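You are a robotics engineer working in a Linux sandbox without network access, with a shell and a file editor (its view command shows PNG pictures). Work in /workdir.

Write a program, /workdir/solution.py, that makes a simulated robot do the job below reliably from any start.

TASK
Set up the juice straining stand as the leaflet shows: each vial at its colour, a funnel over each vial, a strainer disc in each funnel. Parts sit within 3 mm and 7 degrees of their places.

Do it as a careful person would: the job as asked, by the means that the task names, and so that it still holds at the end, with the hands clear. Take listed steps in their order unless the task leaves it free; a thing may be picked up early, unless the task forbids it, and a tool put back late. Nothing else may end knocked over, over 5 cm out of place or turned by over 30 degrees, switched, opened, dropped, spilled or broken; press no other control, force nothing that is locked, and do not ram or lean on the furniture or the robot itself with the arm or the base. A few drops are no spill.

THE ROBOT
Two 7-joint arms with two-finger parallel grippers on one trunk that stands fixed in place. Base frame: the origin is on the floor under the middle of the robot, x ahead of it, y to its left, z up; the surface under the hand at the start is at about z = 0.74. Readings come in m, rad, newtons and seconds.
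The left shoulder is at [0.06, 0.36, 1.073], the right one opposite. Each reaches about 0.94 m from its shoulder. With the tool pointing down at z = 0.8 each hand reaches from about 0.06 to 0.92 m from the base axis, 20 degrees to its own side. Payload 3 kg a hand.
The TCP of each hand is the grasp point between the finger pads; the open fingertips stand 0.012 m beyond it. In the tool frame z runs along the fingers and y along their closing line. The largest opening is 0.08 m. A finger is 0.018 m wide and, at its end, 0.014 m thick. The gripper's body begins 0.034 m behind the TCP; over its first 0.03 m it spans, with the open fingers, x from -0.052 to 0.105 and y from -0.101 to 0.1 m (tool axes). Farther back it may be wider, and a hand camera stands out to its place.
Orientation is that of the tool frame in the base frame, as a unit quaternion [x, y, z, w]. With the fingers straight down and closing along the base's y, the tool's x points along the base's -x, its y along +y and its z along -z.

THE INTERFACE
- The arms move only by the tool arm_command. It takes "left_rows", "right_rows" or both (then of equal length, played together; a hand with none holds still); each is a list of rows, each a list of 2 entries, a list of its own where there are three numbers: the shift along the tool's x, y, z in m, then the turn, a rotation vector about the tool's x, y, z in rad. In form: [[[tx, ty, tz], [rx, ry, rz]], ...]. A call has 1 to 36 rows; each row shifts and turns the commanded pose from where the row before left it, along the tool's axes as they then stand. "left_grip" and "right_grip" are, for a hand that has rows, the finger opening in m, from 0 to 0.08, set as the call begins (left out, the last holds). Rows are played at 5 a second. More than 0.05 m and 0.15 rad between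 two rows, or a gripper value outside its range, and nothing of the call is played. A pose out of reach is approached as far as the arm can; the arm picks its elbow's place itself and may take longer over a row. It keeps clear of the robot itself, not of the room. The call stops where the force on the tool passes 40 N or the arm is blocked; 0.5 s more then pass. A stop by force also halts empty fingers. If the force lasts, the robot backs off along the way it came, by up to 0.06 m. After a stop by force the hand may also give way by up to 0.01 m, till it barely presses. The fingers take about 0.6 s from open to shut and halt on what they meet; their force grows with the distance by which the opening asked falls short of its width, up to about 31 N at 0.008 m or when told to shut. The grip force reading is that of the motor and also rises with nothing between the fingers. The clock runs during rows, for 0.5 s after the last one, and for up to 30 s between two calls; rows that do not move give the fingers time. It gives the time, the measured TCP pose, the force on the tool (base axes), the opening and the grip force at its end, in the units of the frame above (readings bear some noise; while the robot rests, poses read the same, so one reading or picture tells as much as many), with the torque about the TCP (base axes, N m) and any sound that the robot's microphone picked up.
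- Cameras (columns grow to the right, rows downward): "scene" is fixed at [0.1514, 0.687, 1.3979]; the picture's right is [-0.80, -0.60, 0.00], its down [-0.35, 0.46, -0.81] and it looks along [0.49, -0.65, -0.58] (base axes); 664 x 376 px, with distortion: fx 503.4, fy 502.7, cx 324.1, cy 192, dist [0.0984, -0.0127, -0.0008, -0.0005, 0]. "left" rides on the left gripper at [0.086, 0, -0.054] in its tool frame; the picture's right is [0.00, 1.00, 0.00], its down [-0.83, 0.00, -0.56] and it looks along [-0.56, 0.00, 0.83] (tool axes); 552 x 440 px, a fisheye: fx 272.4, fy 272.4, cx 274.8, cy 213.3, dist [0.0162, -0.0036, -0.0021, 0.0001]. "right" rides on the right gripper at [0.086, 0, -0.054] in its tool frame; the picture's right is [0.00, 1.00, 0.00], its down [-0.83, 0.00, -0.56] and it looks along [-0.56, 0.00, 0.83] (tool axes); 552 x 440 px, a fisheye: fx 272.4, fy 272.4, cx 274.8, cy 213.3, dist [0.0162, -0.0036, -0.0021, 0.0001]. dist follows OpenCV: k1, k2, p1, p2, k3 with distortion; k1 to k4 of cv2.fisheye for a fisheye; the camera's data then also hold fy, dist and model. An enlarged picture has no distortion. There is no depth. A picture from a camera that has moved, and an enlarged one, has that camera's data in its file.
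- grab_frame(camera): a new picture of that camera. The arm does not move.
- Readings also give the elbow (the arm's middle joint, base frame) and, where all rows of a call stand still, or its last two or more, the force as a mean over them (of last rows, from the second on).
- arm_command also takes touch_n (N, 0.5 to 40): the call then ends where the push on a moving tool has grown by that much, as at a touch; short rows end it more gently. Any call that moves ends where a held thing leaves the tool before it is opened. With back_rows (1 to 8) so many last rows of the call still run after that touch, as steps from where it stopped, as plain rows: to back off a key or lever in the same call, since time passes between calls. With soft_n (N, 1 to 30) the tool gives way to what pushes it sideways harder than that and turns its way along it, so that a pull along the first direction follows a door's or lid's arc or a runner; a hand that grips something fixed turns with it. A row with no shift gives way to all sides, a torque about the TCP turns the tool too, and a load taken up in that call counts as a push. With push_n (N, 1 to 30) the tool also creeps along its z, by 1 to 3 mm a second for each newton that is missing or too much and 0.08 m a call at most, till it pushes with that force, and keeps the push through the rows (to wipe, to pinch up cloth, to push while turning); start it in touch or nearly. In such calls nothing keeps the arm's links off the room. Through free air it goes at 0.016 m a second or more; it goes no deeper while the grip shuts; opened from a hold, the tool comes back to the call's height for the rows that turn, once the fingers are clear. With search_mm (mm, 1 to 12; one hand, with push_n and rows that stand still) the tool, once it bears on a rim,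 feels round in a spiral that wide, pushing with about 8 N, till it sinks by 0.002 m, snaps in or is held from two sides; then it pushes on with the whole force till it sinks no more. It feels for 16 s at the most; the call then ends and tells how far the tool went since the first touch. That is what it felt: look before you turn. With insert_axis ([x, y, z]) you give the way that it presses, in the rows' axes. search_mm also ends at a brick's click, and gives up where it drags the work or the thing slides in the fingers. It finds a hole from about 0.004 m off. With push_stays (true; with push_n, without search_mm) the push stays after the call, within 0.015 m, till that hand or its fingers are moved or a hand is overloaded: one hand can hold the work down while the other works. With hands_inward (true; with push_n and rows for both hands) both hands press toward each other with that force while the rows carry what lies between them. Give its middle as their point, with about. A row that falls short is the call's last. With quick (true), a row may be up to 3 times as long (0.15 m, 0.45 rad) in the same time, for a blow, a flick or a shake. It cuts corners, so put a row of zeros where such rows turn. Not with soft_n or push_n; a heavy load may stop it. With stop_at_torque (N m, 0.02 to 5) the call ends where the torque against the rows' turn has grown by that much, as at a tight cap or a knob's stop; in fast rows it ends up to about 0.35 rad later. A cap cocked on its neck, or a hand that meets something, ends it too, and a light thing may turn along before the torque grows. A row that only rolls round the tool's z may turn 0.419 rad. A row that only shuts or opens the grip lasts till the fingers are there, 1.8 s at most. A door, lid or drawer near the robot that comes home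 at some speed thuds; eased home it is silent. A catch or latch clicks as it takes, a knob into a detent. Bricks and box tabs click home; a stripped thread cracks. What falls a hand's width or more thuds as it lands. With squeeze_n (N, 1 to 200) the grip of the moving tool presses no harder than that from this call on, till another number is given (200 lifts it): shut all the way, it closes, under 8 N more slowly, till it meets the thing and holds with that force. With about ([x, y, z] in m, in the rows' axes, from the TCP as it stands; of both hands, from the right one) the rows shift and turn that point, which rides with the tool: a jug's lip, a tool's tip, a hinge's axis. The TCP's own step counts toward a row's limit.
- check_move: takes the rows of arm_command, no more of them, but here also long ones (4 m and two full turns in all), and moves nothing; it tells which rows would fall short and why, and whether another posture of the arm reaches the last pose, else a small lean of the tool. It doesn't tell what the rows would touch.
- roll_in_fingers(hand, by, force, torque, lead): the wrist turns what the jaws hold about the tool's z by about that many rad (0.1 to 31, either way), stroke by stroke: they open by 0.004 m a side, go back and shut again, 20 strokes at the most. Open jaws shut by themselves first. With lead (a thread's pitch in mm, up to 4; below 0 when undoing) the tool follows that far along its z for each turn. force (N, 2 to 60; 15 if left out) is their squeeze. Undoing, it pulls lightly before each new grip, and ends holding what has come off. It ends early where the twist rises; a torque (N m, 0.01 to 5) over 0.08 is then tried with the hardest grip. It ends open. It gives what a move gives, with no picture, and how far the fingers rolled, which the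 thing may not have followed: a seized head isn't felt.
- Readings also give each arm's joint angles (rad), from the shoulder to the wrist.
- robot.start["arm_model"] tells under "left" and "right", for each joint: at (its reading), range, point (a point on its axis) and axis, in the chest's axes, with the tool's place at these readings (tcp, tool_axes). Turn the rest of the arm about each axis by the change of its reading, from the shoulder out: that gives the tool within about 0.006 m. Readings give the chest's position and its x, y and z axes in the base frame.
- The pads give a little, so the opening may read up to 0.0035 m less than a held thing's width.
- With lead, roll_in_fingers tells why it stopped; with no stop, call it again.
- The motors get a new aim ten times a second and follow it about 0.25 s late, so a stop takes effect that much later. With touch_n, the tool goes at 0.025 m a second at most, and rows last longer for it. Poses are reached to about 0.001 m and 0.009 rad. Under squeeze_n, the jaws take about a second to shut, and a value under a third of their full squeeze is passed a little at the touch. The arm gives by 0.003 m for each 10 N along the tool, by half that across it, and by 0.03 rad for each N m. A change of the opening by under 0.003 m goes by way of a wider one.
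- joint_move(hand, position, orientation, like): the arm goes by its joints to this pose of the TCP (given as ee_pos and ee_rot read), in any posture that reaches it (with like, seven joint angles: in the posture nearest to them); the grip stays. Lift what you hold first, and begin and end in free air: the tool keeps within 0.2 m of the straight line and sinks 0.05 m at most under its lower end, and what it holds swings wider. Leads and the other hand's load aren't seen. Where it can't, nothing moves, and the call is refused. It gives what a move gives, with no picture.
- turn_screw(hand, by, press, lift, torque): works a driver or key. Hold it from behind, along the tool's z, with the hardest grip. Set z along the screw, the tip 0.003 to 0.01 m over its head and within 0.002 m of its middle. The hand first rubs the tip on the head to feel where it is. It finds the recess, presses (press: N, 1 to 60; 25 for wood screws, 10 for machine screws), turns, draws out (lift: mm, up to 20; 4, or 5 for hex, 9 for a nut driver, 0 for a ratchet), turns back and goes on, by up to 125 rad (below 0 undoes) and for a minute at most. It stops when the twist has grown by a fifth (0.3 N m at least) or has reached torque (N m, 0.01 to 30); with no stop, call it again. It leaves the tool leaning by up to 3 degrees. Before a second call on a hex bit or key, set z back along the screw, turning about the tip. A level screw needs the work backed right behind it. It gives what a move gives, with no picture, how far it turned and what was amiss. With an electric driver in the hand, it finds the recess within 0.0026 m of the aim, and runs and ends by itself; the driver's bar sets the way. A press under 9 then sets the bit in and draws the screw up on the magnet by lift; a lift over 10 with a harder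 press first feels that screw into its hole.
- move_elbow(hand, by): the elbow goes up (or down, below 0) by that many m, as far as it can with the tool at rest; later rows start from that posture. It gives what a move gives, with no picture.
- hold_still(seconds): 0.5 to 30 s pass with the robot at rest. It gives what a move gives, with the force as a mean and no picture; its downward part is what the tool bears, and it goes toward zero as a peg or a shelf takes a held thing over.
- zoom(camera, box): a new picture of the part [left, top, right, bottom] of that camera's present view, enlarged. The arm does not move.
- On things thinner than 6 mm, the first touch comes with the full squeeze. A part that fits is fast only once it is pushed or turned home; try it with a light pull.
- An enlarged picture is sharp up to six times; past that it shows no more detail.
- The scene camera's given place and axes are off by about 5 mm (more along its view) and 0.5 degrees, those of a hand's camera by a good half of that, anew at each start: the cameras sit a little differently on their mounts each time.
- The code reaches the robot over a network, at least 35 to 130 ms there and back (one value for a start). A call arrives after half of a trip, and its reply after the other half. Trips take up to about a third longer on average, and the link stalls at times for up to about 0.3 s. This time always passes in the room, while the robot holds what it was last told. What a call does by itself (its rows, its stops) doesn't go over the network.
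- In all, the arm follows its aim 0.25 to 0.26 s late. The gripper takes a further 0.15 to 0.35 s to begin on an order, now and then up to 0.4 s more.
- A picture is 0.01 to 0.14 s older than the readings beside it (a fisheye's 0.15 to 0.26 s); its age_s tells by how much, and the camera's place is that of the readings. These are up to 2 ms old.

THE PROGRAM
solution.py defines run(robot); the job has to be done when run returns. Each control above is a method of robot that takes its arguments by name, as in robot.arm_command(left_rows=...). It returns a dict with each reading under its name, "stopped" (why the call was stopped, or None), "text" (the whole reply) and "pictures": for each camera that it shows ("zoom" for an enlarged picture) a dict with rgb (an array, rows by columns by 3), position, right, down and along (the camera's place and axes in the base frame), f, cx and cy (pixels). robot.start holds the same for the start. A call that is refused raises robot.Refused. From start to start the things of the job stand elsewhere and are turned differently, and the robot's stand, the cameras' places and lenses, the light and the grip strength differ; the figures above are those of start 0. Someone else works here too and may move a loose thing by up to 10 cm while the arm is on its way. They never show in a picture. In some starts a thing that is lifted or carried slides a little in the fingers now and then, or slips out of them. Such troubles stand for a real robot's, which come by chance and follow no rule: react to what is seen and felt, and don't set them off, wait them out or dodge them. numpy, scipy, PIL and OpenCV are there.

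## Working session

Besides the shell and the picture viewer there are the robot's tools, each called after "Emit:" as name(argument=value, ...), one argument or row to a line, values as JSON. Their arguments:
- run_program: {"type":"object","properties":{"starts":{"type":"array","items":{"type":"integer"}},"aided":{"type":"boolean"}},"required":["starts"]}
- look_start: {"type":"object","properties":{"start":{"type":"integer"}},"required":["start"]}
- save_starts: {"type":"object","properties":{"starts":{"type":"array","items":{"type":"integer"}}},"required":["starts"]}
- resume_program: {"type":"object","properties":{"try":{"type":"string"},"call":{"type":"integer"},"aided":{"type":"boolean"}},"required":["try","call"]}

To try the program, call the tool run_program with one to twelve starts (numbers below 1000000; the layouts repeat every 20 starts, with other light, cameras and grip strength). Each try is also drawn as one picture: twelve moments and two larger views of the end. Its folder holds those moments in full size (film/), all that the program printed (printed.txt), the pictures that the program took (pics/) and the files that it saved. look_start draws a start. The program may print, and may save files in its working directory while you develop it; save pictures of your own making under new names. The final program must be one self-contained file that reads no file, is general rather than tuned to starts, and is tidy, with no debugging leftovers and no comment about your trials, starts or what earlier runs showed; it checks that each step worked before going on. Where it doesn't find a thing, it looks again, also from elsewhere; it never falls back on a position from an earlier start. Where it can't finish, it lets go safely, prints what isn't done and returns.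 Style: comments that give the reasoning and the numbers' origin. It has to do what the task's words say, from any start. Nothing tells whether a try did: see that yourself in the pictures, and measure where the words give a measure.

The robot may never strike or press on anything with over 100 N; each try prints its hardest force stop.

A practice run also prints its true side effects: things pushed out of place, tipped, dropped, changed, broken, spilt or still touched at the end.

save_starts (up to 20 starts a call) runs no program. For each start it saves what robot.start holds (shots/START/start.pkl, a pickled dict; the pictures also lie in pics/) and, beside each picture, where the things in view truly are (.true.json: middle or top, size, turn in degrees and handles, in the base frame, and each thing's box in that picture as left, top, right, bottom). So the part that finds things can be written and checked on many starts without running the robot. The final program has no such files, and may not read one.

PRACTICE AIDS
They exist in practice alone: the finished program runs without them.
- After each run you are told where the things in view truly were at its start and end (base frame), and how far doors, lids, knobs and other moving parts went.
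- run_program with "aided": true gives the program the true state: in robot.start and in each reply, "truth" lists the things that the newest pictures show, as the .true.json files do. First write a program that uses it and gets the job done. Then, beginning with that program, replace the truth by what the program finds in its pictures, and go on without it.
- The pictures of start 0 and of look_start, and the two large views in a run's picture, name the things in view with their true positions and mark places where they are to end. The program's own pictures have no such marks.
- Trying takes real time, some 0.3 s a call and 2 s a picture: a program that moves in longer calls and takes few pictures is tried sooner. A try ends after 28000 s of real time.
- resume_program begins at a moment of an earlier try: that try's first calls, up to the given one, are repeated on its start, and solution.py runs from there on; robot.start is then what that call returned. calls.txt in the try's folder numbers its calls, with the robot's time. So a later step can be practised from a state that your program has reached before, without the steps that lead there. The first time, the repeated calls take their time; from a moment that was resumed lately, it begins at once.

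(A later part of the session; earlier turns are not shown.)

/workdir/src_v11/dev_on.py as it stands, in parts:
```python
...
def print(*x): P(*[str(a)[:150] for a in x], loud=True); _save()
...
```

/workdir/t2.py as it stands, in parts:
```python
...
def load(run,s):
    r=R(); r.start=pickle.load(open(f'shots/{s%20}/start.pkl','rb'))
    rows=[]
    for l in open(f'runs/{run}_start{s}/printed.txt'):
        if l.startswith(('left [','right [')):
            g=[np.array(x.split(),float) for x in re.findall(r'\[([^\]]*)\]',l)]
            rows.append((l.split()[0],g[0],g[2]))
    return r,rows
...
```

```bash
cd /workdir; cat src/d_bench.py; tail -60 runs/030_start307/calls.txt | cut -c1-160; ls runs/030_start307 runs/030_start307/pics | tail -40
```

```text
# ---------------------------------------------------------------------------------------------
# What is where

STEPS = (VIAL, PILLAR, BAR, FUNNEL, DISC)  # the leaflet's order
NEEDED = {BAR: 1, VIAL: 5, DISC: 5, FUNNEL: 5, PILLAR: 2}  # searched for in this order
# An outline on its own thing matches by 0.5 to 0.9, on another thing mostly by under 0.4.
SURE = 0.58  # enough without a closer look
FOUND = 0.44
THERE = 0.36  # enough where the thing is expected, and in a single view
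# Over the table the hand cannot tilt far enough to stand a fallen disc upright. Let go at this
# lean (degrees) it tips onto its foot, since its centre of mass is over the foot up to 47 degrees.
TIPPING = 35
STEEPEST = 68  # degrees of the hand's tilt; beyond that the wrist comes down to the things


class Seat:
    """A place for a part: its frame, in that of the thing that bears it.

    depth: how far above this place the part first meets what bears it, if it is off centre.
    """

    def __init__(self, shape, bearer, position, depth, hue=None, rotation=np.eye(3)):
        self.shape, self.bearer, self.depth, self.hue = shape, bearer, depth, hue
        self.local = pose(rotation, position)
        self.cost = 0.0  # of a spare seat: that of the move onward
        # The camera of a slanted hand looks along a disc, and cannot tell its rim from a funnel's.
        self.steepest = 25 if bearer.shape is FUNNEL else STEEPEST

    @property
    def at(self):
        return self.bearer.at @ self.local

    def outcome(self, at):
        """The pose in which a part comes to rest that is let go at this one."""
        if self.shape is not DISC or at[2, 2] < 0.7:
            return at
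        cloud, rotation = apply(at, self.shape.cloud), turn(turn_between(at[:3, 2], UP))
        pivot = cloud[cloud[:, 2].argmin()]
        return pose(rotation, pivot - rotation @ pivot) @ at

    def holds(self, part):
        """Within 3 mm and 5 degrees. A part in a hole cannot be that far off; one on its rim is."""
        return (part.axis @ self.at[:3, 2] > np.cos(np.radians(5))
                and distance(part.at, self.at) < 0.003)

    def straighten(self, part):
        """The pose in this seat that is the least turn from the part's present one."""
        if self.shape is BAR:
            return min(spins(BAR, self.at), key=lambda at: angle_between(at, part.at))
        return pose(turn(turn_between(part.axis, self.at[:3, 2])) @ part.at[:3, :3], self.at[:3, 3])


def find_base(views, low, high):
    """The base, if the views show it within this box.

    Till they are set right the cameras may disagree by 0.01 m, so each view is asked by itself.
    """
    search = Search(views, [])
    for base in search.plates(BASE, TABLE + BASE.thickness, low, high, np.arange(-44, 45, 2)):
        for view in best_views(base, views):
            trial = copy(base)
            fit(trial, LOOSE, [view], reaches=WIDE)
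            score, share = match(trial, [view])
            if score > SURE and share > 0.6:
                search.refine(base, STANDING)
                return base
    return None


class Bench:
    """The things on the table as last seen."""

    def __init__(self):
        self.base = self.rack = self.leaflet = None
        self.origin = None  # where the base first stood, which tells where the table is
        self.parts = []
        self.label_hues = []
        self.at_first = None  # a Search of the first views, in which all parts are accounted for

    @property
    def things(self):
        return [thing for thing in (self.base, self.rack, self.leaflet) if thing] + self.parts

    @property
    def area(self):
        """The box of table top round the base in which loose parts can stand."""
        return self.origin[:2] + (-0.2, -0.58), self.origin[:2] + (0.38, 0.6)

    @property
    def wall(self):
        """The y of the wall to the right. It stands some 0.05 m beyond the end of the table."""
        return self.area[0][1] - 0.055

    def without(self, thing):
        return [other for other in self.things if other is not thing]

    def of(self, shape):
        return [part for part in self.parts if part.shape is shape]

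    def lacking(self):
        return [shape for shape, count in NEEDED.items() if len(self.of(shape)) < count]

    def complete(self):
        return bool(self.rack and self.leaflet and not self.lacking())

    def seats(self, shape):
        """The leaflet's places for this shape, left to right, as far as their bearers stand."""
        if shape is VIAL:
            return [Seat(VIAL, self.base, (0, y, -HOLE_DEPTH), HOLE_DEPTH, hue)
                    for y, hue in zip(VIAL_HOLES, self.label_hues)]
        if shape is PILLAR:
            return [Seat(PILLAR, self.base, (0, y, -HOLE_DEPTH), HOLE_DEPTH) for y in PILLAR_HOLES]
        if shape is BAR:
            top = SHOULDER - HOLE_DEPTH + BAR.thickness
            return [Seat(BAR, self.base, (0, 0, top), PILLAR.height - SHOULDER)]
        if shape is FUNNEL:
            seats = [Seat(FUNNEL, bar, (0, y, -CUP), CUP)
                     for bar in self.placed(BAR) for y in VIAL_HOLES]
        else:
            seats = [Seat(DISC, funnel, CUP_FLOOR * UP, FUNNEL.height - CUP_FLOOR)
                     for funnel in self.placed(FUNNEL)]
        return sorted(seats, key=lambda seat: -seat.at[1, 3])

    def rack_seats(self):
        return [Seat(FUNNEL, self.rack, hole - CUP * UP, CUP) for hole in RACK_HOLES if self.rack]

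    def spare_seats(self, part, lying=False):
        """Free places where the part can wait, clear of the stand; near and roomy ones first."""
        shape = part.shape
        if shape is FUNNEL and not lying:  # on the table it would stand on its thin stem
            return self.free(self.rack_seats())
        # From 0.125 m beside the holes, the hand's body (0.102 m) clears what stands in them.
        if shape is BAR:
            spots = product((-0.155, -0.14, -0.127, 0.127, 0.14), np.arange(-0.2, 0.21, 0.01), [0])
        else:
            spots = [(x, y, 0) for x in (-0.14, -0.07, 0, 0.07, 0.14)
                     for y in np.arange(-0.48, 0.5, 0.03) if abs(x) > 0.1 or abs(y) > 0.27]
        spots = np.array(list(spots))
        fallen_disc = shape is DISC and part.lean > np.radians(80)
        leans = shape.leans if lying else (TIPPING,) if fallen_disc else ()
        rotations = [turn(heading * np.pi / 6 * UP) @ turn([0, np.radians(lean), 0])
                     for heading in range(12) for lean in leans] or [np.eye(3)]
        seats = [Seat(shape, self.base, position, 0, rotation=rotation)
                 for rotation in rotations
                 for position in spots - (rotation @ shape.middle) * [1, 1, 0]
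                 - (BASE.thickness + (shape.cloud @ rotation[2]).min()) * UP]
        points = np.array([apply(seat.at, shape.cloud if shape is BAR else shape.corners)
                           for seat in seats])
        gaps = np.min([other.distance(points).min(1) for other in self.without(part)], 0)
        ample = 0.1 if leans else 0.05  # a slanted hand needs more room
        costs = [distance(seat.at, part.at) for seat in seats] - 4 * np.minimum(gaps, ample)
        varied, apart = [], 0.11 if leans else 0.045
        for seat in (seats[i] for i in np.argsort(costs) if gaps[i] > 0.008):
            if all(distance(seat.local, other.local) + 0.13 * angle_between(seat.local, other.local)
                   > apart for other in varied):
                varied.append(seat)
                if len(varied) == (48 if leans else 16):
                    break
        return varied

    def as_built_up_to(self, part, others=()):
        """A copy as it will be at the part's step, with only those others that are then left."""
        bench, earlier = copy(self), STEPS[:STEPS.index(part.shape)]
        bench.parts = [part] + [other for other in others if other.shape not in earlier]
        for shape in earlier:
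            for seat in bench.seats(shape):
                bench.parts.append(Thing(shape, seat.at))
                bench.parts[-1].bearer = seat.bearer
        return bench

    def tasks(self, parts):
        """Pairs of one of these parts and a free place of the leaflet for it.

        Funnels and discs go in from left to right, so the right hand has room beside each.
        """
        return [(part, seat) for part in parts
                for seat in self.free(self.seats(part.shape))[
                    :1 if part.shape in (FUNNEL, DISC) else None] if self.suits(part, seat)]

    def label_for(self, hue):
        return max(self.label_hues, key=lambda label: np.cos(label - hue))

    def suits(self, part, seat):
        """A vial belongs at the label that is nearest to it in hue; other parts are all alike."""
        return seat.hue is None or seat.hue == self.label_for(part.hue)

    def placed(self, shape):
        return [part for part in self.of(shape) if part.bearer]

    def loose(self, shape):
        return [part for part in self.of(shape) if not part.bearer]

    def free(self, seats):
        return [seat for seat in seats
                if all(distance(part.at, seat.at) > 0.012 for part in self.of(seat.shape))]

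    def take_in(self, part):
        """Records the part, and whether it is in a place of the leaflet that is right for it."""
        self.parts.append(part)
        part.bearer = next((seat.bearer for seat in self.seats(part.shape)
                            if seat.holds(part) and self.suits(part, seat)), None)

    def off_centre(self, part):
        """How far a part in the stand is beside its hole in the base, as a vector."""
        x, y, _ = into(self.base.at, part.middle)
        return self.base.at[:3, :2] @ (x, min(y - np.r_[VIAL_HOLES, PILLAR_HOLES], key=abs))

    def shift(self, thing, at):
        """Records a new pose for the thing; what it bears goes with it."""
        change = at @ np.linalg.inv(thing.at)
        thing.at = at
        for part in self.parts:
            if part.bearer is thing:
                self.shift(part, change @ part.at)

    def forget(self, part):
        for other in [other for other in self.parts if other.bearer is part]:
            self.forget(other)
        if part in self.parts:
            self.parts.remove(part)

    def refit(self, thing, views, held=(), least=THERE):
        """Measures the thing anew. Returns whether it is there; None if the views cannot tell."""
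        others = self.without(thing) + list(held)
        views, tried = best_views(thing, views, others), []
        rolls = isinstance(thing.shape, Round) and np.sin(thing.lean) > 0.7
        for aside in (0, 0.007, -0.007) if rolls else (0,):  # as far as the opened fingers let it
            trial = Thing(thing.shape, shifted(thing.at, aside * np.cross(thing.axis, UP)))
            fit(trial, SETTLED if thing.lean < 0.05 else RESTING, views, others)
            tried.append((*match(trial, views, others), trial))
        score, share, trial = max(tried, key=lambda entry: entry[0])
        if share < 0.15:
            return None
        if score > least:
            self.shift(thing, trial.at)
            return True
        return False if share > 0.4 else None

    def review(self, views, reach):
        """Checks the parts within reach of a camera. Forgets and returns those that are gone.

        A part in its place was measured better then, before others hid it, so it keeps its pose.
        """
        gone = []
        for part in self.parts:
            near = [view for view in views if np.linalg.norm(part.middle - view.eye) < reach
                    and view.visible_outline(part, self.things)[2] > 0.6]
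            before = part.at
            if near and self.refit(part, near) is False:
                gone.append(part)
            if part.bearer:
                self.shift(part, before)
        for part in gone:
            self.forget(part)
        return gone

    def read_labels(self, views):
        chosen = best_views(self.base, views)
        patch = plane_grid((LABEL_X - 0.006, -0.015), (LABEL_X + 0.007, 0.016), 0, 0.003)
        self.label_hues = [
            np.angle(tint(apply(self.base.at, patch.reshape(-1, 3) + (0, y, 0)), chosen, []))
            for y in VIAL_HOLES]

    def plausible(self, part, views):
        """Rules out a guess that is clutter seen from the first, or a vial of no lacking colour."""
        if self.at_first and self.at_first.rate(
                part, best_views(part, self.at_first.views, self.at_first.known)) > 0.3:
            return False
        if part.shape is not VIAL:
            return True
        colour = tint_of(part, views, self.things)
        hues = [hue for hue in self.label_hues
                if all(self.label_for(vial.hue) != hue for vial in self.of(VIAL))]
        # The palest vial has a saturation of 0.17, and each is within 15 degrees of its label.
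        return (abs(colour) > 0.1 and self.label_for(np.angle(colour)) in hues
                and np.cos(self.label_for(np.angle(colour)) - np.angle(colour)) > 0.8)

    def admit(self, part, views):
        """Takes in a part that has been found, if one is lacking and it is no known part."""
        if part.shape in self.lacking() and self.plausible(part, views) and all(
                np.linalg.norm(part.middle - other.middle) > 0.018 for other in self.parts):
            if part.shape is VIAL:
                part.hue = np.angle(tint_of(part, views, self.things))
            tell_ends(part, views, self.things)
            self.take_in(part)

    def find_fixtures(self, views):
        """Searches for the base, the rack and the leaflet, unless they are where they were."""
        low, high = self.area
        if self.refit(self.base, views) is False and (base := find_base(views, low, high)):
            self.shift(self.base, base.at)
        if not self.rack:  # it is screwed to the table
            search = Search(views, [self.base])
            guesses = search.plates(RACK, TABLE + RACK_TOP, low, high, np.arange(-40, 41, 4))
            self.rack = next((rack for rack, score in search.best(guesses, STANDING)
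                              if score > 0.32), None)  # funnels may hide all its holes
        if not self.leaflet or self.refit(self.leaflet, views) is False:
            search, middle = Search(views, [self.base]), self.base.middle[:2]
            guesses = search.leaflets(middle + (0.05, -0.3), middle + (0.36, 0.3))
            self.leaflet = next((leaflet for leaflet, score in search.best(guesses, STANDING)
                                 if score > FOUND), self.leaflet)

    def find_upright(self, views):
        """Takes in the lacking parts that plainly stand in a seat or on the table."""
        for shape in self.lacking():
            seats = self.seats(shape) + (self.rack_seats() if shape is FUNNEL else [])
            for seat in self.free(seats):
                part = Thing(shape, seat.at)
                if self.refit(part, views, least=FOUND):
                    self.admit(part, views)
            if shape in self.lacking():
                search = Search(views, self.things)
                guesses = self.guesses(search, shape, 4 * NEEDED[shape] + 4, True, leans=(0,))
                for part, score in search.best(guesses, STANDING, NEEDED[shape]):
                    if score > SURE:
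                        self.admit(part, views)

    def guesses(self, search, shape, count, on_table, box=None, leans=None):
        """Guesses for a part on the table, or else on or against a thing."""
        low, high = box or self.area
        # A funnel may also lie upside down, or at any lean with its stem under something.
        leans = on_table and (leans or (0, *shape.leans, *(30, 45, 74, 180) * (shape is FUNNEL)))
        if shape is BAR:
            return [guess for rise in ([0] if leans else np.arange(0.012, 0.11, 0.012))
                    for guess in search.plates(BAR, TABLE + BAR.thickness + rise, low, high,
                                               np.arange(-90, 90, 2))]
        layers = TABLE + Search.CUBE * np.arange(0.5, 1 if leans else 6)
        centres = np.vstack([plane_grid(low, high, z, Search.CUBE).reshape(-1, 3) for z in layers])
        if self.leaflet:
            _, along, out = into(self.leaflet.at, centres).T
            centres = centres[(out > 0) | (np.abs(along) > 0.2)]  # nothing gets behind it
        if leans:
            return search.rounds(shape, search.busy(centres)[:250], count, leans)
        gaps = np.min([thing.distance(centres) for thing in self.without(self.leaflet)], 0)
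        return search.rounds(shape, search.busy(centres[gaps < 0.04])[:100], count)

    def suspects(self, views, on_table):
        """Where the lacking parts might be, with how well they match there."""
        search = Search(views, self.things)
        guesses = ([guess for guess in self.guesses(search, shape, 30, on_table)
                    if self.plausible(guess, views)] for shape in self.lacking())
        return [suspect for some in guesses for suspect in search.best(some, LOOSE, 4)]

    def identify(self, guess, views):
        """The lacking part that best explains close views of the guess's spot, and its match."""
        search, found = Search(views, self.things), [(guess, 0.0)]
        box = guess.middle[:2] - 0.03, guess.middle[:2] + 0.035
        for shape in self.lacking():
            guesses = (self.guesses(search, shape, 10, True, box)
                       + self.guesses(search, shape, 10, False, box))
            found += search.best(guesses + [copy(guess)] * (guess.shape is shape), LOOSE)
        return max(found, key=lambda pair: pair[1])
398 976.5 s arm_command
399 976.7 s grab_frame
400 1008.3 s hold_still
401 1008.5 s check_move
402 1012.8 s arm_command
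403 1012.9 s grab_frame
404 1013.2 s check_move
405 1019.6 s arm_command
406 1019.7 s grab_frame
407 1019.9 s check_move
408 1027.8 s arm_command
409 1029.2 s arm_command
410 1029.5 s grab_frame
411 1061.1 s hold_still
412 1061.3 s check_move
413 1065.6 s arm_command
414 1065.7 s grab_frame
415 1065.9 s check_move
416 1072.4 s arm_command
417 1072.5 s grab_frame
418 1072.7 s check_move
419 1080.6 s arm_command
420 1082.1 s arm_command
421 1082.3 s grab_frame
422 1113.9 s hold_still
423 1114.1 s check_move
424 1118.3 s arm_command
425 1118.4 s grab_frame
426 1118.7 s check_move
427 1125.1 s arm_command
428 1125.3 s grab_frame
429 1125.5 s check_move
430 1133.3 s arm_command
431 1134.8 s arm_command
432 1135.0 s grab_frame
433 1166.6 s hold_still
434 1166.8 s check_move
435 1171.0 s arm_command
436 1171.2 s grab_frame
437 1171.4 s check_move
438 1177.9 s arm_command
439 1178.0 s grab_frame
440 1178.2 s check_move
441 1186.1 s arm_command
442 1187.5 s arm_command
443 1187.6 s grab_frame
444 1219.3 s hold_still
445 1219.4 s check_move
446 1223.7 s arm_command
447 1223.8 s grab_frame
448 1224.0 s check_move
449 1230.5 s arm_command
450 1230.6 s grab_frame
451 1230.8 s check_move
452 1238.7 s arm_command
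453 1240.1 s arm_command
454 1240.2 s grab_frame
455 1270.4 s check_move
456 1275.7 s arm_command
457 1278.3 s joint_move
432_left.json
432_left.png
436_left.json
436_left.png
441_left.json
441_left.png
444_left.json
444_left.png
448_left.json
448_left.png
453_left.json
453_left.png
456_left.json
456_left.png
460_left.json
460_left.png
465_left.json
465_left.png
468_left.json
468_left.png
472_left.json
472_left.png
476_left.json
476_left.png
480_left.json
480_left.png
484_left.json
484_left.png
488_left.json
488_left.png
491_left.json
491_left.png
496_left.json
496_left.png
500_left.json
500_left.png
503_left.json
503_left.png
507_left.json
507_left.png
```

```bash
cd /workdir; cat build.sh; cat src/dev_on.py; cat devlib.py; ./build.sh src/dev_on.py; md5sum solution.py
```

```text
#!/bin/bash
cd /workdir; cat src/[a-f]_*.py "$@" > solution.py


import pickle as _pk, time as _time, sys as _sys, builtins as _bi
np.set_printoptions(precision=4, suppress=True, linewidth=220)
_LOG = []; _T = [0]; _JOB = []; _M = [None]; _F = open('dbg.txt', 'w'); _T0 = _time.time()
def P(*x, loud=False):
    _bi.print(f'{_T[0]:6.1f}', *x, file=_F, flush=True)
    if loud: _bi.print(f'{_T[0]:.0f}', *x, flush=True)
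def print(*x): P(*[str(a)[:150] for a in x], loud=True); _save()
def _yt(T): return f'{np.degrees(np.arctan2(-T[0,1],T[1,1])):.0f}/{np.degrees(np.arctan2(T[2,0],-T[2,2])):.0f}'
def _mm(v): return '(' + ' '.join(f'{x*1e3:.1f}' for x in v) + ')'
def _th(t): return f'{t.shape.name} {t.middle.round(3)} lean {np.degrees(t.lean):.0f} hd {np.degrees(np.arctan2(t.axis[1],t.axis[0])):.0f}'
_L = open('log.pkl', 'wb')
def _save(): _L.flush()
def _wrap(cls, name):
    def deco(f):
        old = getattr(cls, name); setattr(cls, name, lambda *a, **k: f(old, *a, **k)); return f
    return deco
@_wrap(Arm, 'read')
def _(old, self, reply): old(self, reply); _T[0] = reply['time_s']; self.reply = reply
@_wrap(Job, '__init__')
def _(old, self, robot): old(self, robot); _JOB.append(self)
@_wrap(View, '__init__')
def _(old, self, picture, mount, opening):
    old(self, picture, mount, opening); self.n = len(_LOG); j = _JOB[0]
    _LOG.append(0); _pk.dump(dict(pic=dict(picture), opening=opening, mount=mount.error, cam=[a.mount for a in j.arms].index(mount), t=_T[0], hues=list(j.bench.label_hues), arm=j.arm and j.arm.name,
        arms=[(a.name, a.tool.copy(), a.joints.copy()) for a in j.arms],
        things=[(t.shape.name, t.at.copy(), t.hue, t.bearer is not None) for t in j.bench.things], held=[(j.hold.part.shape.name, j.hold.local.copy())] if j.hold else []), _L)
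_match = match
def match(*a, **k): _M[0] = _match(*a, **k); return _M[0]
@_wrap(Bench, 'refit')
def _(old, self, thing, views, *a, **k):
    m = thing.middle; r = old(self, thing, views, *a, **k)
    if thing in self.things and (r is False or _M[0][0] < .5 and r or np.linalg.norm(thing.middle - m) > .002):
        P('refit', _th(thing), _mm(thing.middle - m), f'sc {_M[0][0]:.2f} sh {_M[0][1]:.2f}', r, [v.n for v in views][-6:], 'placed' if thing.bearer else '')
    return r
@_wrap(Bench, 'admit')
def _(old, self, part, views):
    old(self, part, views); P('admit', _th(part), part in self.parts, '' if part.hue is None else f'hue {np.degrees(part.hue):.0f}', 'placed' if part.bearer else '')
@_wrap(Bench, 'suspects')
def _(old, self, views, *a):
    t = _time.time(); r = old(self, views, *a)
    if self.lacking(): P('suspects', a, f'{_time.time()-t:.0f}s views', [v.n for v in views], *[f'\n         {_th(g)} {s:.2f}' for g, s in r])
    return r
@_wrap(Bench, 'identify')
def _(old, self, guess, views):
    t = _time.time(); r = old(self, guess, views); P('identify', _th(guess), '->', _th(r[0]), f'{r[1]:.2f}', [v.n for v in views], f'{_time.time()-t:.0f}s', loud=True); return r
@_wrap(Job, 'find_parts')
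def _(old, self, views):
    old(self, views); b = self.bench
    P('found; lack', [s.name for s in b.lacking()], 'base', b.base.middle, 'rack', bool(b.rack), 'leaflet', bool(b.leaflet), f'real {_time.time()-_T0:.0f}'); _save()
@_wrap(Job, 'choose')
def _(old, self, tasks):
    t = _time.time(); plan = old(self, tasks)
    if plan: P('plan', _th(plan.hold.part), plan.arm.name, f'gap {plan.gap*1e3:.0f} {_yt(plan.pick)}>{_yt(plan.path[-1])} to', plan.seat.at[:3, 3].round(3), 'draw', _mm(plan.draw), f'{_time.time()-t:.0f}s')
    else: P('no plan for', [_th(p) for p in {p for p, _ in tasks}], f'{_time.time()-t:.0f}s')
    return plan
@_wrap(Arm, 'can_follow')
def _(old, self, path):
    r = old(self, path)
    if not r: P('  refused', self.name, path[-1][:3, 3].round(3), _yt(path[-1]))
    return r
@_wrap(Arm, 'feel')
def _(old, self, target, step, force):
    r = old(self, target, step, force)
    P('  feel', force, _mm(self.tool[:3, 3] - target[:3, 3]), f'{angle_between(self.tool,target)*1e3:.0f}mr F', r[self.name + '_wrist_force'], 'w', self.width, (r['stopped'] or '').split(': ')[-1][:44]); return r
@_wrap(Arm, 'command')
def _(old, self, rows, grip=None, **k):
    r = old(self, rows, grip, **k)
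    if 'search_mm' in k: P('  spiral', (r['stopped'] or '')[:200], loud=False)
    elif r['stopped'] and 'touch_n' not in k: P('  STOP', self.name, self.tool[:3, 3].round(3), r['stopped'][:200], self.joints, r[self.name + '_elbow'], 'F', r[self.name + '_wrist_force'])
    if 'sound' in r and r['sound']: P('  sound', r['sound'])
    return r
@_wrap(Job, 'measure_held')
def _(old, self, view):
    local = self.hold.local; old(self, view); d = np.linalg.inv(self.hold.local) @ local
    P('  held', f'view {view.n} sc {_match(self.hold.part,[view])[0]:.2f} slip', _mm(d[:3, 3]), np.degrees(Rotation.from_matrix(d[:3, :3]).as_rotvec()).round(1), 'w', self.arm.width)
@_wrap(Job, 'place')
def _(old, self, seat):
    part = self.hold.part; old(self, seat); P('placed', part.shape.name, _mm(part.at[:3, 3] - seat.at[:3, 3]), 'view', len(_LOG) - 1)
@_wrap(Job, 'centre')
def _(old, self):
    t = self.arm.tool; old(self); b = self.bench; part = self.hold.part
    P('  centre', f'sc {_M[0][0]:.2f} sh {_M[0][1]:.2f} off', _mm(b.off_centre(part)), 'moved', _mm((self.arm.tool - t)[:3, 3]), 'base', b.base.middle)
@_wrap(Job, 'inspect')
def _(old, self):
    n = len(_LOG); old(self); b = self.bench
    P('inspect', n, len(_LOG), *[p.shape.name[0] + _mm(b.off_centre(p)[:2]) for s in (BAR, FUNNEL, DISC) for p in sorted(b.placed(s), key=lambda p: -p.middle[1])], loud=bool(b.placed(DISC)))
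@_wrap(Job, 'push')
def _(old, self, part):
    P('push?', _th(part)); t = _time.time(); r = old(self, part); P('push', _th(part), r, loud=True); return r
@_wrap(Job, 'reach')
def _(old, self, arm, part, approach, opening, planned):
    if opening == 0: P('  push start', arm.name, planned[:3, 3].round(3), _yt(planned))
    return old(self, arm, part, approach, opening, planned)
@_wrap(Job, 'set_aside')
def _(old, self, part):
    P('aside?', _th(part)); s = _th(part); r = old(self, part); P('aside', s, '->', _th(part), r, loud=True); return r
_tell = tell_ends
def tell_ends(part, views, others):
    a = part.axis; _tell(part, views, others)
    if a @ part.axis < 0: P('flipped', _th(part), loud=True)
_run = run
def run(robot):
    try: _run(robot)
    finally: P('end', f'real {_time.time()-_T0:.0f}', loud=True); _save()
import pickle,glob,time,sys,os
from solution import *
from truth import truth
from montage import montage
np.set_printoptions(precision=3,suppress=True,linewidth=200)
def survey_log(s):
    f=sorted(glob.glob(f'/workdir/runs/*_start{s}/log.pkl'),key=lambda f:(os.path.getsize(f)>2e7,f))[0]
    log=pickle.load(open(f,'rb')); m={'left':Mount(),'right':Mount()}
    return [View(p,m[h],0.08) for h,p in log],m
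def draw(v,things,k=2):
    im=cv2.resize(np.clip(v.rgb[...,::-1]*(150/np.percentile(v.rgb,80)),0,255).astype(np.uint8),None,fx=k,fy=k,interpolation=cv2.INTER_CUBIC)
    for t in things:
        p,_,_=v.visible_outline(t,things)
        c={'vial':(0,255,0),'pillar':(255,255,0),'funnel':(0,0,255),'disc':(255,0,255)}.get(t.shape.name,(0,255,255))
        for x,y in (v.project(p)+.5)*k-.5: cv2.circle(im,(int(round(x)),int(round(y))),0 if k<3 else 1,c,-1)
    return im
NAME={'pillar':'pillar','bridge bar':'bar','filter funnel':'funnel','strainer disc':'disc'}
def true_things(s):
    return [(NAME.get(t['name'],'vial'),np.array(t['centre']),t) for t in truth(s%20)]
SH={x.name:x for x in (BASE,RACK,LEAFLET,BAR,VIAL,PILLAR,FUNNEL,DISC)}
def load_bench(s):
    L,hues,m=pickle.load(open(f'/workdir/benches/bench{s%20}.pkl','rb')); B=Bench(); B.label_hues=hues
    for n,at,hue in L:
        t=Thing(SH[n],at); t.hue=hue
        if n in('base','rack','leaflet'): setattr(B,n,t)
        else: B.parts.append(t)
    B.origin=B.base.middle
    return B,m
def crop(v,things,P,half=.05,size=240):
    c=v.project(np.array(P,float)); h=int(v.focus*half/np.linalg.norm(P-v.eye)); k=max(1,round(size/2/h))
    im=draw(v,things,k); im=cv2.copyMakeBorder(im,h*k,h*k,h*k,h*k,0); x,y=(np.clip(c,0,[551,439])*k).astype(int)
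    return cv2.resize(im[y:y+2*h*k,x:x+2*h*k],(size,size),interpolation=cv2.INTER_AREA)
def run_log(d):
    """views of a full run (new format), with the entries"""
    log=pickle.load(open(f'/workdir/runs/{d}/log.pkl','rb')); V=[]
    for i,e in enumerate(log):
        m=Mount(); m.error=e['mount']
        v=View(e['pic'],m,e['opening']); v.n=i; v.e=e; V.append(v)
    return V
def things_of(e):
    T=[]
    for n,at,hue,placed in e['things']:
        t=Thing(SH[n],at); t.hue=hue; t.placed=placed; T.append(t)
    return T
def raw_log(d):
    f=open(f'/workdir/runs/{d}/log.pkl','rb'); L=[]
    try:
        while 1: L.append(pickle.load(f))
    except Exception: pass
    if isinstance(L[0],list): return L[0]
    m={e['cam']:e['mount'] for e in L}
    for e in L: e['mount']=m[e['cam']]
    return L
def _note(B,p): B.parts.remove(p); B.take_in(p)
Bench.note_seat=_note
View.rgb=property(lambda v:v.smooth)
def bench_of(e):
    B=Bench(); B.label_hues=e['hues']
    for t in things_of(e):
        if t.shape.name in('base','rack','leaflet'): setattr(B,t.shape.name,t)
        else: B.parts.append(t)
    B.origin=B.base.middle
    for sh in STEPS:
        for p in B.of(sh):
            if p.placed: B.note_seat(p)
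    return B
def arms_of(e,s):
    class R: start=pickle.load(open(f'/workdir/shots/{s%20}/start.pkl','rb'))
    A=[]
    for n,T,q in e['arms']:
        a=Arm(R,n); a.tool,a.joints=T,q; A.append(a)
    return A
def yt(T): return f'{np.degrees(np.arctan2(-T[0,1],T[1,1])):.0f}/{np.degrees(np.arctan2(T[2,0],-T[2,2])):.0f}'
def th(t): return f'{t.shape.name} {t.middle.round(3)} lean {np.degrees(t.lean):.0f} hd {np.degrees(np.arctan2(t.axis[1],t.axis[0])):.0f}'
def view_of(e):
    m=Mount(); m.error=e['mount']; return View(e['pic'],m,e['opening'])
def topdown(B,extra=(),k=1500,c=None,half=.3):
    c=B.base.middle if c is None else c; n=int(2*half*k); im=np.full((n,n,3),255,np.uint8)
    for t in list(B.things)+list(extra):
        P=t.cloud if hasattr(t,'cloud') else t; col={'vial':(0,160,0),'pillar':(160,160,0),'funnel':(0,0,255),'disc':(255,0,255)}.get(t.shape.name if hasattr(t,'cloud') else '',(120,120,120) if hasattr(t,'cloud') else (255,0,0))
        for x,y,z in P: cv2.circle(im,(int((half-(y-c[1]))*k),int((half-(x-c[0]))*k)),1,col,-1)
    return im
cba8cf9b12d9dbf30b331d8ed2e1b5f4  solution.py
```

Emit:
run_program(
  starts=[307,300],
)

```text
start 307: the program ran to its end; ended at 884 s after 496 calls; force stops 0; side effects: none; picture: runs/031_start307/film.png
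truly, at the start (base frame, m): pillar middle [0.537, 0.396, 0.786], turned -110.0 degrees; pillar middle [0.47, 0.351, 0.786], turned -70.0 degrees; bridge bar middle [0.501, 0.107, 0.746], turned -88.0 degrees; red vial middle [0.721, 0.506, 0.771], turned 168.0 degrees; filter funnel middle [0.61, -0.164, 0.778], turned -90.0 degrees; strainer disc middle [0.521, -0.142, 0.762], turned -93.0 degrees; yellow vial middle [0.672, 0.328, 0.771], turned -82.0 degrees; filter funnel middle [0.61, -0.22, 0.778], turned -90.0 degrees; strainer disc middle [0.537, -0.252, 0.762], turned -109.0 degrees; green vial middle [0.505, 0.447, 0.771], turned 81.0 degrees; filter funnel middle [0.61, -0.276, 0.778], turned -90.0 degrees; strainer disc middle [0.498, -0.393, 0.762], turned -144.0 degrees; blue vial middle [0.586, 0.372, 0.771], turned 128.0 degrees; filter funnel middle [0.67, -0.192, 0.778], turned -90.0 degrees; strainer disc middle [0.451, -0.226, 0.762], turned 125.0 degrees; purple vial middle [0.668, 0.468, 0.771], turned -46.0 degrees
truly, at the end (base frame, m): pillar middle [0.609, 0.258, 0.794], turned -109.0 degrees; pillar middle [0.609, -0.058, 0.794], turned -70.0 degrees; bridge bar middle [0.609, 0.099, 0.83], turned -90.0 degrees; red vial middle [0.609, 0.213, 0.779], turned 168.0 degrees; filter funnel middle [0.609, 0.21, 0.836], turned -84.0 degrees; strainer disc middle [0.609, 0.211, 0.862], turned -94.0 degrees; yellow vial middle [0.608, 0.156, 0.779], turned -81.0 degrees; filter funnel middle [0.609, 0.043, 0.836], turned -91.0 degrees; strainer disc middle [0.609, 0.044, 0.862], turned -109.0 degrees; green vial middle [0.609, 0.101, 0.779], turned 81.0 degrees; filter funnel middle [0.609, 0.154, 0.836], turned -91.0 degrees; strainer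 disc middle [0.609, 0.155, 0.862], turned -138.0 degrees; blue vial middle [0.608, 0.045, 0.779], turned 128.0 degrees; filter funnel middle [0.609, 0.099, 0.836], turned -91.0 degrees; strainer disc middle [0.609, 0.1, 0.862], turned 126.0 degrees; purple vial middle [0.608, -0.011, 0.779], turned -46.0 degrees
86 aside bar [0.502 0.108 0.752] lean 0 hd -87 -> bar [ 0.747 -0.098  0.752] lean 0 hd -74 True
323 Taking stock: the left hand did not arrive: stopped in row 7 (left hand): the held thing left the tool; the commanded pose is now the measured one.
848 inspect 101 103 b(-0.4 -1.0) f(-0.2 -1.0) f(0.1 -1.2) f(-0.1 -1.2) f(-0.2 -1.0) f(-1.2 -1.6) d(-0.7 -0.5) d(-0.0 -0.8) d(-0.8 -0.0) d(-0.7 0.2) d(-1.2 -1.4)
876 inspect 105 107 b(-0.5 -0.9) f(-0.5 -1.1) f(-0.2 -1.3) f(-0.3 -1.2) f(-0.3 -1.1) f(-0.5 -0.8) d(-0.9 -0.5) d(-0.3 -0.9) d(-0.9 -0.2) d(-0.7 0.1) d(-0.2 0.6)
884 The stand is set up.
884 end real 1007

start 300: the program ran to its end; ended at 858 s after 499 calls; force stops 0; side effects: none; picture: runs/031_start300/film.png
truly, at the start (base frame, m): pillar middle [0.596, 0.239, 0.786], turned -103.0 degrees; pillar middle [0.653, 0.388, 0.786], turned -118.0 degrees; bridge bar middle [0.842, 0.195, 0.746], turned -89.0 degrees; red vial middle [0.72, 0.383, 0.771], turned -176.0 degrees; filter funnel middle [0.713, -0.162, 0.761], turned 13.0 degrees; strainer disc middle [0.603, -0.134, 0.762], turned -91.0 degrees; yellow vial middle [0.696, 0.309, 0.771], turned -106.0 degrees; filter funnel middle [0.71, -0.27, 0.778], turned -90.0 degrees; strainer disc middle [0.539, -0.138, 0.762], turned -89.0 degrees; green vial middle [0.757, 0.45, 0.771], turned -66.0 degrees; filter funnel middle [0.74, -0.38, 0.768], turned 29.0 degrees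; strainer disc middle [0.657, -0.44, 0.762], turned -2.0 degrees; blue vial middle [0.647, 0.261, 0.771], turned -93.0 degrees; filter funnel middle [0.77, -0.242, 0.778], turned -90.0 degrees; strainer disc middle [0.618, -0.205, 0.762], turned -41.0 degrees; purple vial middle [0.925, 0.346, 0.771], turned 89.0 degrees
truly, at the end (base frame, m): pillar middle [0.709, 0.207, 0.794], turned -104.0 degrees; pillar middle [0.709, -0.109, 0.794], turned -102.0 degrees; bridge bar middle [0.709, 0.048, 0.83], turned -90.0 degrees; red vial middle [0.708, 0.163, 0.779], turned -177.0 degrees; filter funnel middle [0.708, 0.049, 0.836], turned 15.0 degrees; strainer disc middle [0.709, 0.105, 0.862], turned -91.0 degrees; yellow vial middle [0.708, 0.106, 0.779], turned -106.0 degrees; filter funnel middle [0.709, 0.161, 0.836], turned -108.0 degrees; strainer disc middle [0.709, 0.161, 0.862], turned -88.0 degrees; green vial middle [0.708, 0.05, 0.779], turned -66.0 degrees; filter funnel middle [0.708, -0.008, 0.836], turned 29.0 degrees; strainer disc middle [0.708, 0.049, 0.862], turned -2.0 degrees; blue vial middle [0.708, -0.007, 0.779], turned -94.0 degrees; filter funnel middle [0.709, 0.105, 0.836], turned -91.0 degrees; strainer disc middle [0.708, -0.007, 0.862], turned -42.0 degrees; purple vial middle [0.708, -0.062, 0.779], turned 44.0 degrees
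81 identify funnel [ 0.712 -0.162  0.762] lean 48 hd 93 -> funnel [ 0.712 -0.161  0.761] lean 47 hd 94 0.81 [12, 13, 14] 3s
123 aside funnel [ 0.712 -0.161  0.762] lean 47 hd 94 -> funnel [ 0.711 -0.327  0.778] lean 0 hd -12 True
783 inspect 99 101 b(-0.1 -1.0) f(-0.7 -0.4) f(-0.8 -0.1) f(-1.1 -0.2) f(-0.7 -1.2) f(-0.5 -0.8) d(-0.2 0.1) d(-1.9 0.8) d(-1.1 -0.2) d(-1.4 -0.4) d(-1.6 0.1)
818 inspect 103 105 b(0.1 -1.0) f(-0.5 -0.4) f(0.2 -0.4) f(-1.0 -0.3) f(-0.7 -1.3) f(-0.6 -0.9) d(0.0 -0.1) d(-0.3 -0.4) d(-1.0 -0.3) d(-1.5 -0.6) d(-1.9 -0.1)
851 inspect 107 109 b(-0.0 -1.3) f(-0.6 -0.8) f(0.1 -0.6) f(-1.1 -0.5) f(-0.6 -1.5) f(0.0 -1.1) d(-0.2 -0.5) d(-0.6 -0.9) d(-1.0 -0.5) d(-1.4 -0.6) d(0.5 -0.6)
858 The stand is set up.
858 end real 996
```

```bash
cd /workdir; awk 'NR>=290 && NR<=392' runs/030_start307/calls.txt | paste -sd' ' | sed 's/ s / /g; s/arm_command/A/g; s/check_move/c/g; s/grab_frame/G/g'; python - <<'E'
import json,glob,numpy as np
for f in sorted(glob.glob('runs/030_start307/pics/*.json'))[-58:-18]:
    d=json.load(open(f)); print(f.split('/')[-1], np.round(d['position'],3), np.round(d['along'],2))
print(d.keys())
E
cat mkresume.py src/dev_resume.py | cut -c1-220; cat src/c_motion.py
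```

```text
290 563.4 G 291 573.9 c 292 579.8 A 293 579.9 G 294 581.2 A 295 583.7 A 296 585.5 A 297 593.4 A 298 597.6 A 299 597.8 G 300 599.8 A 301 601.1 A 302 602.3 A 303 603.6 A 304 608.8 A 305 610.5 A 306 612.4 A 307 612.5 G 308 613.4 c 309 615.4 A 310 615.5 G 311 616.9 A 312 619.4 A 313 621.3 A 314 629.3 A 315 633.3 A 316 633.5 G 317 635.6 A 318 636.8 A 319 638.0 A 320 639.3 A 321 644.4 A 322 644.6 G 323 645.9 A 324 647.1 A 325 648.4 A 326 649.7 A 327 651.6 A 328 651.7 G 329 652.0 c 330 654.2 A 331 685.9 hold_still 332 686.0 c 333 690.7 A 334 691.0 G 335 691.2 c 336 697.7 A 337 697.8 G 338 698.0 c 339 705.9 A 340 707.4 A 341 707.5 G 342 739.1 hold_still 343 739.3 c 344 743.6 A 345 743.7 G 346 743.9 c 347 750.4 A 348 750.5 G 349 750.7 c 350 758.6 A 351 760.0 A 352 760.2 G 353 791.8 hold_still 354 792.0 c 355 796.2 A 356 796.4 G 357 796.5 c 358 803.0 A 359 803.1 G 360 803.4 c 361 811.2 A 362 812.7 A 363 812.8 G 364 844.5 hold_still 365 844.6 c 366 848.9 A 367 849.0 G 368 849.2 c 369 855.7 A 370 855.8 G 371 856.0 c 372 864.0 A 373 865.5 A 374 865.6 G 375 866.3 c 376 868.4 A 377 871.4 joint_move 378 903.0 hold_still 379 903.2 c 380 907.4 A 381 907.6 G 382 907.8 c 383 914.3 A 384 914.4 G 385 914.6 c 386 922.5 A 387 923.9 A 388 924.0 G 389 955.7 hold_still 390 955.9 c 391 960.1 A 392 960.2 G
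245_left.json [ 0.567 -0.132  0.915] [ 0.28  0.49 -0.82]
249_left.json [0.496 0.322 0.914] [ 0.28  0.49 -0.83]
254_left.json [0.566 0.185 0.904] [ 0.29  0.48 -0.83]
260_left.json [0.567 0.184 0.871] [ 0.28  0.49 -0.83]
267_left.json [0.564 0.183 0.917] [ 0.27  0.48 -0.83]
270_left.json [0.472 0.01  1.04 ] [ 0.5   0.   -0.86]
273_left.json [0.47  0.191 1.041] [ 0.5   0.   -0.87]
278_right.json [ 0.75  -0.185  0.858] [-0.    0.56 -0.83]
284_right.json [0.611 0.013 0.929] [-0.    0.57 -0.82]
285_left.json [0.415 0.422 1.254] [ 0.56 -0.01 -0.83]
291_right.json [0.61  0.015 0.893] [ 0.    0.56 -0.83]
298_right.json [0.611 0.013 0.938] [ 0.    0.57 -0.82]
301_right.json [0.471 0.011 1.041] [ 0.5   0.   -0.87]
304_right.json [0.471 0.189 1.042] [ 0.5   0.   -0.86]
311_left.json [ 0.65  -0.229  0.923] [-0.21  0.36 -0.91]
317_left.json [0.649 0.147 0.979] [-0.2   0.35 -0.91]
324_left.json [0.647 0.149 0.93 ] [-0.2   0.34 -0.92]
330_left.json [0.646 0.148 0.976] [-0.2   0.34 -0.92]
333_left.json [ 0.596 -0.293  0.92 ] [ 0.1   0.4  -0.91]
340_left.json [ 0.632 -0.236  0.921] [-0.11  0.39 -0.91]
348_left.json [ 0.631 -0.235  0.917] [-0.11  0.39 -0.91]
351_left.json [ 0.631 -0.235  0.922] [-0.11  0.39 -0.91]
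358_left.json [0.629 0.083 0.978] [-0.1   0.4  -0.91]
364_left.json [0.629 0.085 0.931] [-0.1   0.38 -0.92]
371_left.json [0.629 0.085 0.976] [-0.1   0.38 -0.92]
378_left.json [0.47  0.156 1.   ] [ 0.5  -0.   -0.87]
381_left.json [0.751 0.156 1.001] [-0.5  -0.   -0.87]
385_left.json [0.609 0.016 1.001] [ 0.    0.5  -0.87]
390_left.json [0.471 0.155 1.001] [ 0.5   0.   -0.87]
393_left.json [0.75  0.157 1.   ] [-0.5  -0.   -0.86]
397_left.json [0.611 0.016 1.   ] [-0.    0.5  -0.86]
402_left.json [0.47  0.156 1.   ] [ 0.51 -0.   -0.86]
405_left.json [0.751 0.157 1.   ] [-0.51  0.   -0.86]
409_left.json [0.61  0.016 1.   ] [ 0.    0.5  -0.87]
414_left.json [0.47  0.156 1.   ] [ 0.5  -0.   -0.86]
417_left.json [0.75  0.156 1.002] [-0.5   0.01 -0.87]
421_left.json [0.61  0.016 1.   ] [-0.    0.5  -0.87]
429_left.json [0.47  0.156 1.001] [ 0.5   0.   -0.86]
432_left.json [0.75  0.157 1.   ] [-0.51  0.   -0.86]
436_left.json [0.611 0.016 1.001] [ 0.    0.5  -0.86]
dict_keys(['position', 'right', 'down', 'along', 'f', 'cx', 'cy', 'fy', 'dist', 'model', 'age_s'])
# usage: mkresume.py RUN time  -> src/dev_resume.py
from devlib import *
d,t=sys.argv[1],float(sys.argv[2]); s=int(d.split('start')[1]); L=raw_log(d); e=next(e for e in L if e['t']>t+.2); e0=[x for x in L if x['t']<=t+.2][-1]
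st=pickle.load(open(f'shots/{s%20}/start.pkl','rb'))
S=dict(things=[(n,at.tolist(),None if h is None else float(h)) for n,at,h,_ in e['things']],hues=[float(h) for h in e['hues']],mounts={x['cam']:x['mount'].tolist() for x in L},arm=e0['arm'],model=st['arm_model'],chest=st
open('src/dev_resume.py','w').write(f'''

_S = {S!r}
@_wrap(Job, '__init__')
def _(old, self, robot):
    robot.start.setdefault('arm_model', _S['model']); robot.start['arm_model'] = _S['model']; robot.start.setdefault('chest position', _S['chest']); old(self, robot)
@_wrap(Job, 'survey')
def _(old, self):
    b = self.bench; b.label_hues = _S['hues']
    for sh in (BASE, RACK, LEAFLET, *STEPS):
        for n, at, hue in _S['things']:
            if n == sh.name:
                t = Thing(sh, np.array(at)); t.hue = hue
                if sh in STEPS: b.take_in(t)
                else: setattr(b, n, t)
    b.origin = b.base.middle
    for i, a in enumerate(self.arms):
        a.mount.error = np.array(_S['mounts'][i])
        if a.name == _S['arm']: self.arm = a
    self.scene = b.loose(self.undone()[0])[0].middle
    return []
''')


_S = {'things': [('base', [[0.9999988790541445, 0.0014971550417071779, 2.0426270200440737e-05, 0.6580833100826529], [-0.0014971540706675745, 0.9999988781374431, -4.747151843729657e-05, 0.050110885779038404], [-2.04973195
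@_wrap(Job, '__init__')
def _(old, self, robot):
    robot.start.setdefault('arm_model', _S['model']); robot.start['arm_model'] = _S['model']; robot.start.setdefault('chest position', _S['chest']); old(self, robot)
@_wrap(Job, 'survey')
def _(old, self):
    b = self.bench; b.label_hues = _S['hues']
    for sh in (BASE, RACK, LEAFLET, *STEPS):
        for n, at, hue in _S['things']:
            if n == sh.name:
                t = Thing(sh, np.array(at)); t.hue = hue
                if sh in STEPS: b.take_in(t)
                else: setattr(b, n, t)
    b.origin = b.base.middle
    for i, a in enumerate(self.arms):
        a.mount.error = np.array(_S['mounts'][i])
        if a.name == _S['arm']: self.arm = a
    self.scene = b.loose(self.undone()[0])[0].middle
    return []


# ---------------------------------------------------------------------------------------------
# Arms

class Trouble(Exception):
    """A step did not go as planned. The job takes stock and tries again."""


STILL = [[0.0, 0.0, 0.0], [0.0, 0.0, 0.0]]
OPEN = 0.08


def glide(start, end, step=0.025, long_way=False):
    """Poses a row apart on the straight line to end, with the closing line kept level.

    The turn is a swing about the vertical, either way round, and a tilt in the tool's frame.
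    """
    swing = np.angle(complex(*end[:2, 1]) / complex(*start[:2, 1]))
    if long_way:
        swing -= np.copysign(2 * np.pi, swing)
    tilt = Rotation.from_matrix(start[:3, :3].T @ turn(-swing * UP) @ end[:3, :3]).as_rotvec()
    shift = end[:3, 3] - start[:3, 3]
    count = int(max(np.linalg.norm(shift) / step, (abs(swing) + np.linalg.norm(tilt)) / 0.14)) + 1
    return [pose(turn(share * swing * UP) @ start[:3, :3] @ turn(share * tilt),
                 start[:3, 3] + share * shift) for share in np.arange(1, count + 1) / count]


def withdrawn(tool, length):
    """The pose so far up, but square to the closing line, so that open fingers slide off a part."""
    return shifted(tool, length * unit(UP - tool[2, 1] * tool[:3, 1]))


def rows_along(start, path):
    steps = [np.linalg.inv(a) @ b for a, b in zip([start, *path], path)]
    return [[step[:3, 3].tolist(), Rotation.from_matrix(step[:3, :3]).as_rotvec().tolist()]
            for step in steps]


class Arm:
    """One arm with its hand and camera. Every move is counted from the pose that it last read."""

    LIMB_RADIUS = 0.075
    ELBOW_RADIUS = 0.135  # its housing stands out to the sides

    def __init__(self, robot, name):
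        self.robot, self.name = robot, name
        self.side = 1 if name == 'left' else -1
        model, chest = robot.start['arm_model'][name], np.array(robot.start['chest position'])
        self.home, self.limits = np.array(model['at']), np.array(model['range']).T
        self.axes, self.points = unit(np.array(model['axis'])), model['point'] + chest
        self.home_tool = pose(np.transpose(model['tool_axes']), model['tcp'] + chest)
        self.mount = Mount()
        self.bias = np.zeros(3)  # a reading of the tool's place less its place by the camera's data
        self.read(robot.start)

    def rest(self, wall):
        """A pose high up and to its own side, so that the other arm can pass under it."""
        return pose(DOWNWARD, (0.50, max(0.42 * self.side, wall + 0.16), 1.20))

    def read(self, reply):
        self.tool = pose(Rotation.from_quat(reply[f'{self.name}_ee_rot']).as_matrix(),
                         reply[f'{self.name}_ee_pos'])
        self.joints = np.array(reply[f'{self.name}_joint angles'])
        self.width = reply[f'{self.name}_gripper_width']

    def is_at(self, target, shift, angle):
        return distance(self.tool, target) < shift and angle_between(self.tool, target) < angle

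    def chain(self, joints):
        """The tool's pose, and each joint's point and axis, at these joint angles."""
        frame, points, axes = np.eye(4), [], []
        rotations = turn(self.axes * (joints - self.home)[:, None])
        for rotation, point, axis in zip(rotations, self.points, self.axes):
            frame = frame @ pose(rotation, point - rotation @ point)
            points.append(apply(frame, point))
            axes.append(frame[:3, :3] @ axis)
        return frame @ self.home_tool, np.array(points), np.array(axes)

    def foresee(self, joints, path, margin=0.06):
        """The joint angles at the path's end and the limbs' middles, elbow first, along it.

        Like the robot, it moves the joints as little as it can. The result is None if that
        leads out of reach or brings a joint within the margin of its stop. A joint that is
        there already may stay.
        """
        low = np.minimum(self.limits[0] + margin, joints - 0.02)
        high = np.maximum(self.limits[1] - margin, joints + 0.02)
        limbs = []
        for target in path:
            for _ in range(8):
                tool, points, axes = self.chain(joints)
                twist = Rotation.from_matrix(target[:3, :3] @ tool[:3, :3].T).as_rotvec()
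                error = np.r_[target[:3, 3] - tool[:3, 3], 0.2 * twist]
                if np.linalg.norm(error) < 5e-4:
                    break
                gain = np.vstack([np.cross(axes, tool[:3, 3] - points).T, 0.2 * axes.T])
                joints = joints + gain.T @ np.linalg.solve(gain @ gain.T + 1e-4 * np.eye(6), error)
            else:
                return None
            if np.any(joints < low) or np.any(joints > high):
                return None
            limbs.append([*np.linspace(points[3], points[4], 5), apply(tool, -0.21 * UP)])
        return joints, np.array(limbs)

    def stretch(self, tool):
        """About how far the wrist would be from the shoulder. It is 0.207 m behind the TCP and
        0.088 m to the side, which it turns to the shoulder."""
        x, y, z = into(tool, self.points[0])
        return np.hypot(np.hypot(x, y) - 0.088, z + 0.207)

    def can_follow(self, path):
        """Asks the robot, which also knows its own body, about at most 36 poses of the path."""
        chosen = np.unique(np.linspace(0, len(path) - 1, 36).round().astype(int))
        rows = rows_along(self.tool, [path[i] for i in chosen])
        try:
            reply = self.robot.check_move(**{f'{self.name}_rows': rows})
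        except self.robot.Refused:
            return False
        return 'short' not in reply['text']

    def command(self, rows, grip=None, **options):
        """Plays the rows and returns the reply of the last call, which may be a stopped one."""
        if grip is not None:
            options[f'{self.name}_grip'] = float(grip)
        for first in range(0, len(rows), 36):
            reply = self.robot.arm_command(**{f'{self.name}_rows': rows[first:first + 36]},
                                           **options)
            self.read(reply)
            if reply['stopped']:
                break
        return reply

    def follow(self, path, grip=None):
        """Goes along the path through free air. Two still rows let the lagging arm catch up."""
        reply = self.command(rows_along(self.tool, path) + [STILL] * 2, grip)
        if reply['stopped'] or not self.is_at(path[-1], 0.012, 0.06):
            raise Trouble(f"the {self.name} hand did not arrive: {reply['stopped']}")

    def settle(self, target):
        """Friction leaves the tool about 1 mm off; a few more nudges bring it within 0.3 mm."""
        for _ in range(3):
            if self.is_at(target, 0.0003, 0.01):
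                break
            self.follow(glide(self.tool, target))

    def feel(self, target, step, force):
        """Goes toward the target in rows of this length till the push grows by so many newtons."""
        return self.command(rows_along(self.tool, glide(self.tool, target, step)) + [STILL],
                            touch_n=force)

    def grip(self, opening):
        self.command([STILL], opening)

    def better_posture(self, wall):
        """The usual joint angles for this pose if the elbow has wandered 0.03 m off, or None.

        They are no better if they bring the elbow to the wall.
        """
        for long_way in (False, True):
            foreseen = self.foresee(self.home, glide(self.home_tool, self.tool, 0.05, long_way))
            if foreseen and abs(foreseen[0][6] - self.joints[6]) < 2:  # wound the same way
                elbow, usual = (self.chain(joints)[1][3] for joints in (self.joints, foreseen[0]))
                clear = usual[1] > min(wall + self.ELBOW_RADIUS, elbow[1])
                return foreseen[0] if clear and np.linalg.norm(elbow - usual) > 0.03 else None
        return None

    def tuck_elbow(self):
        """Raises the elbow, with the tool at rest, if it hangs out to the side of the wall."""
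        shoulder, elbow, wrist = self.chain(self.joints)[1][[0, 3, 5]]
        if np.cross(wrist - shoulder, elbow - shoulder)[2] < 0:
            self.read(self.robot.move_elbow(hand=self.name, by=0.1))

    def take_posture(self, tool, joints):
        """Moves by the joints. False if the robot finds no way; then nothing has moved."""
        orientation = Rotation.from_matrix(tool[:3, :3]).as_quat()
        try:
            self.read(self.robot.joint_move(hand=self.name, position=tool[:3, 3].tolist(),
                                            orientation=orientation.tolist(), like=joints.tolist()))
        except self.robot.Refused:
            return False
        return True

    def look(self):
        picture = self.robot.grab_frame(camera=self.name)['pictures'][self.name]
        view = View(picture, self.mount, self.width)
        self.bias = (self.tool - view.tool)[:3, 3]
        return view
```

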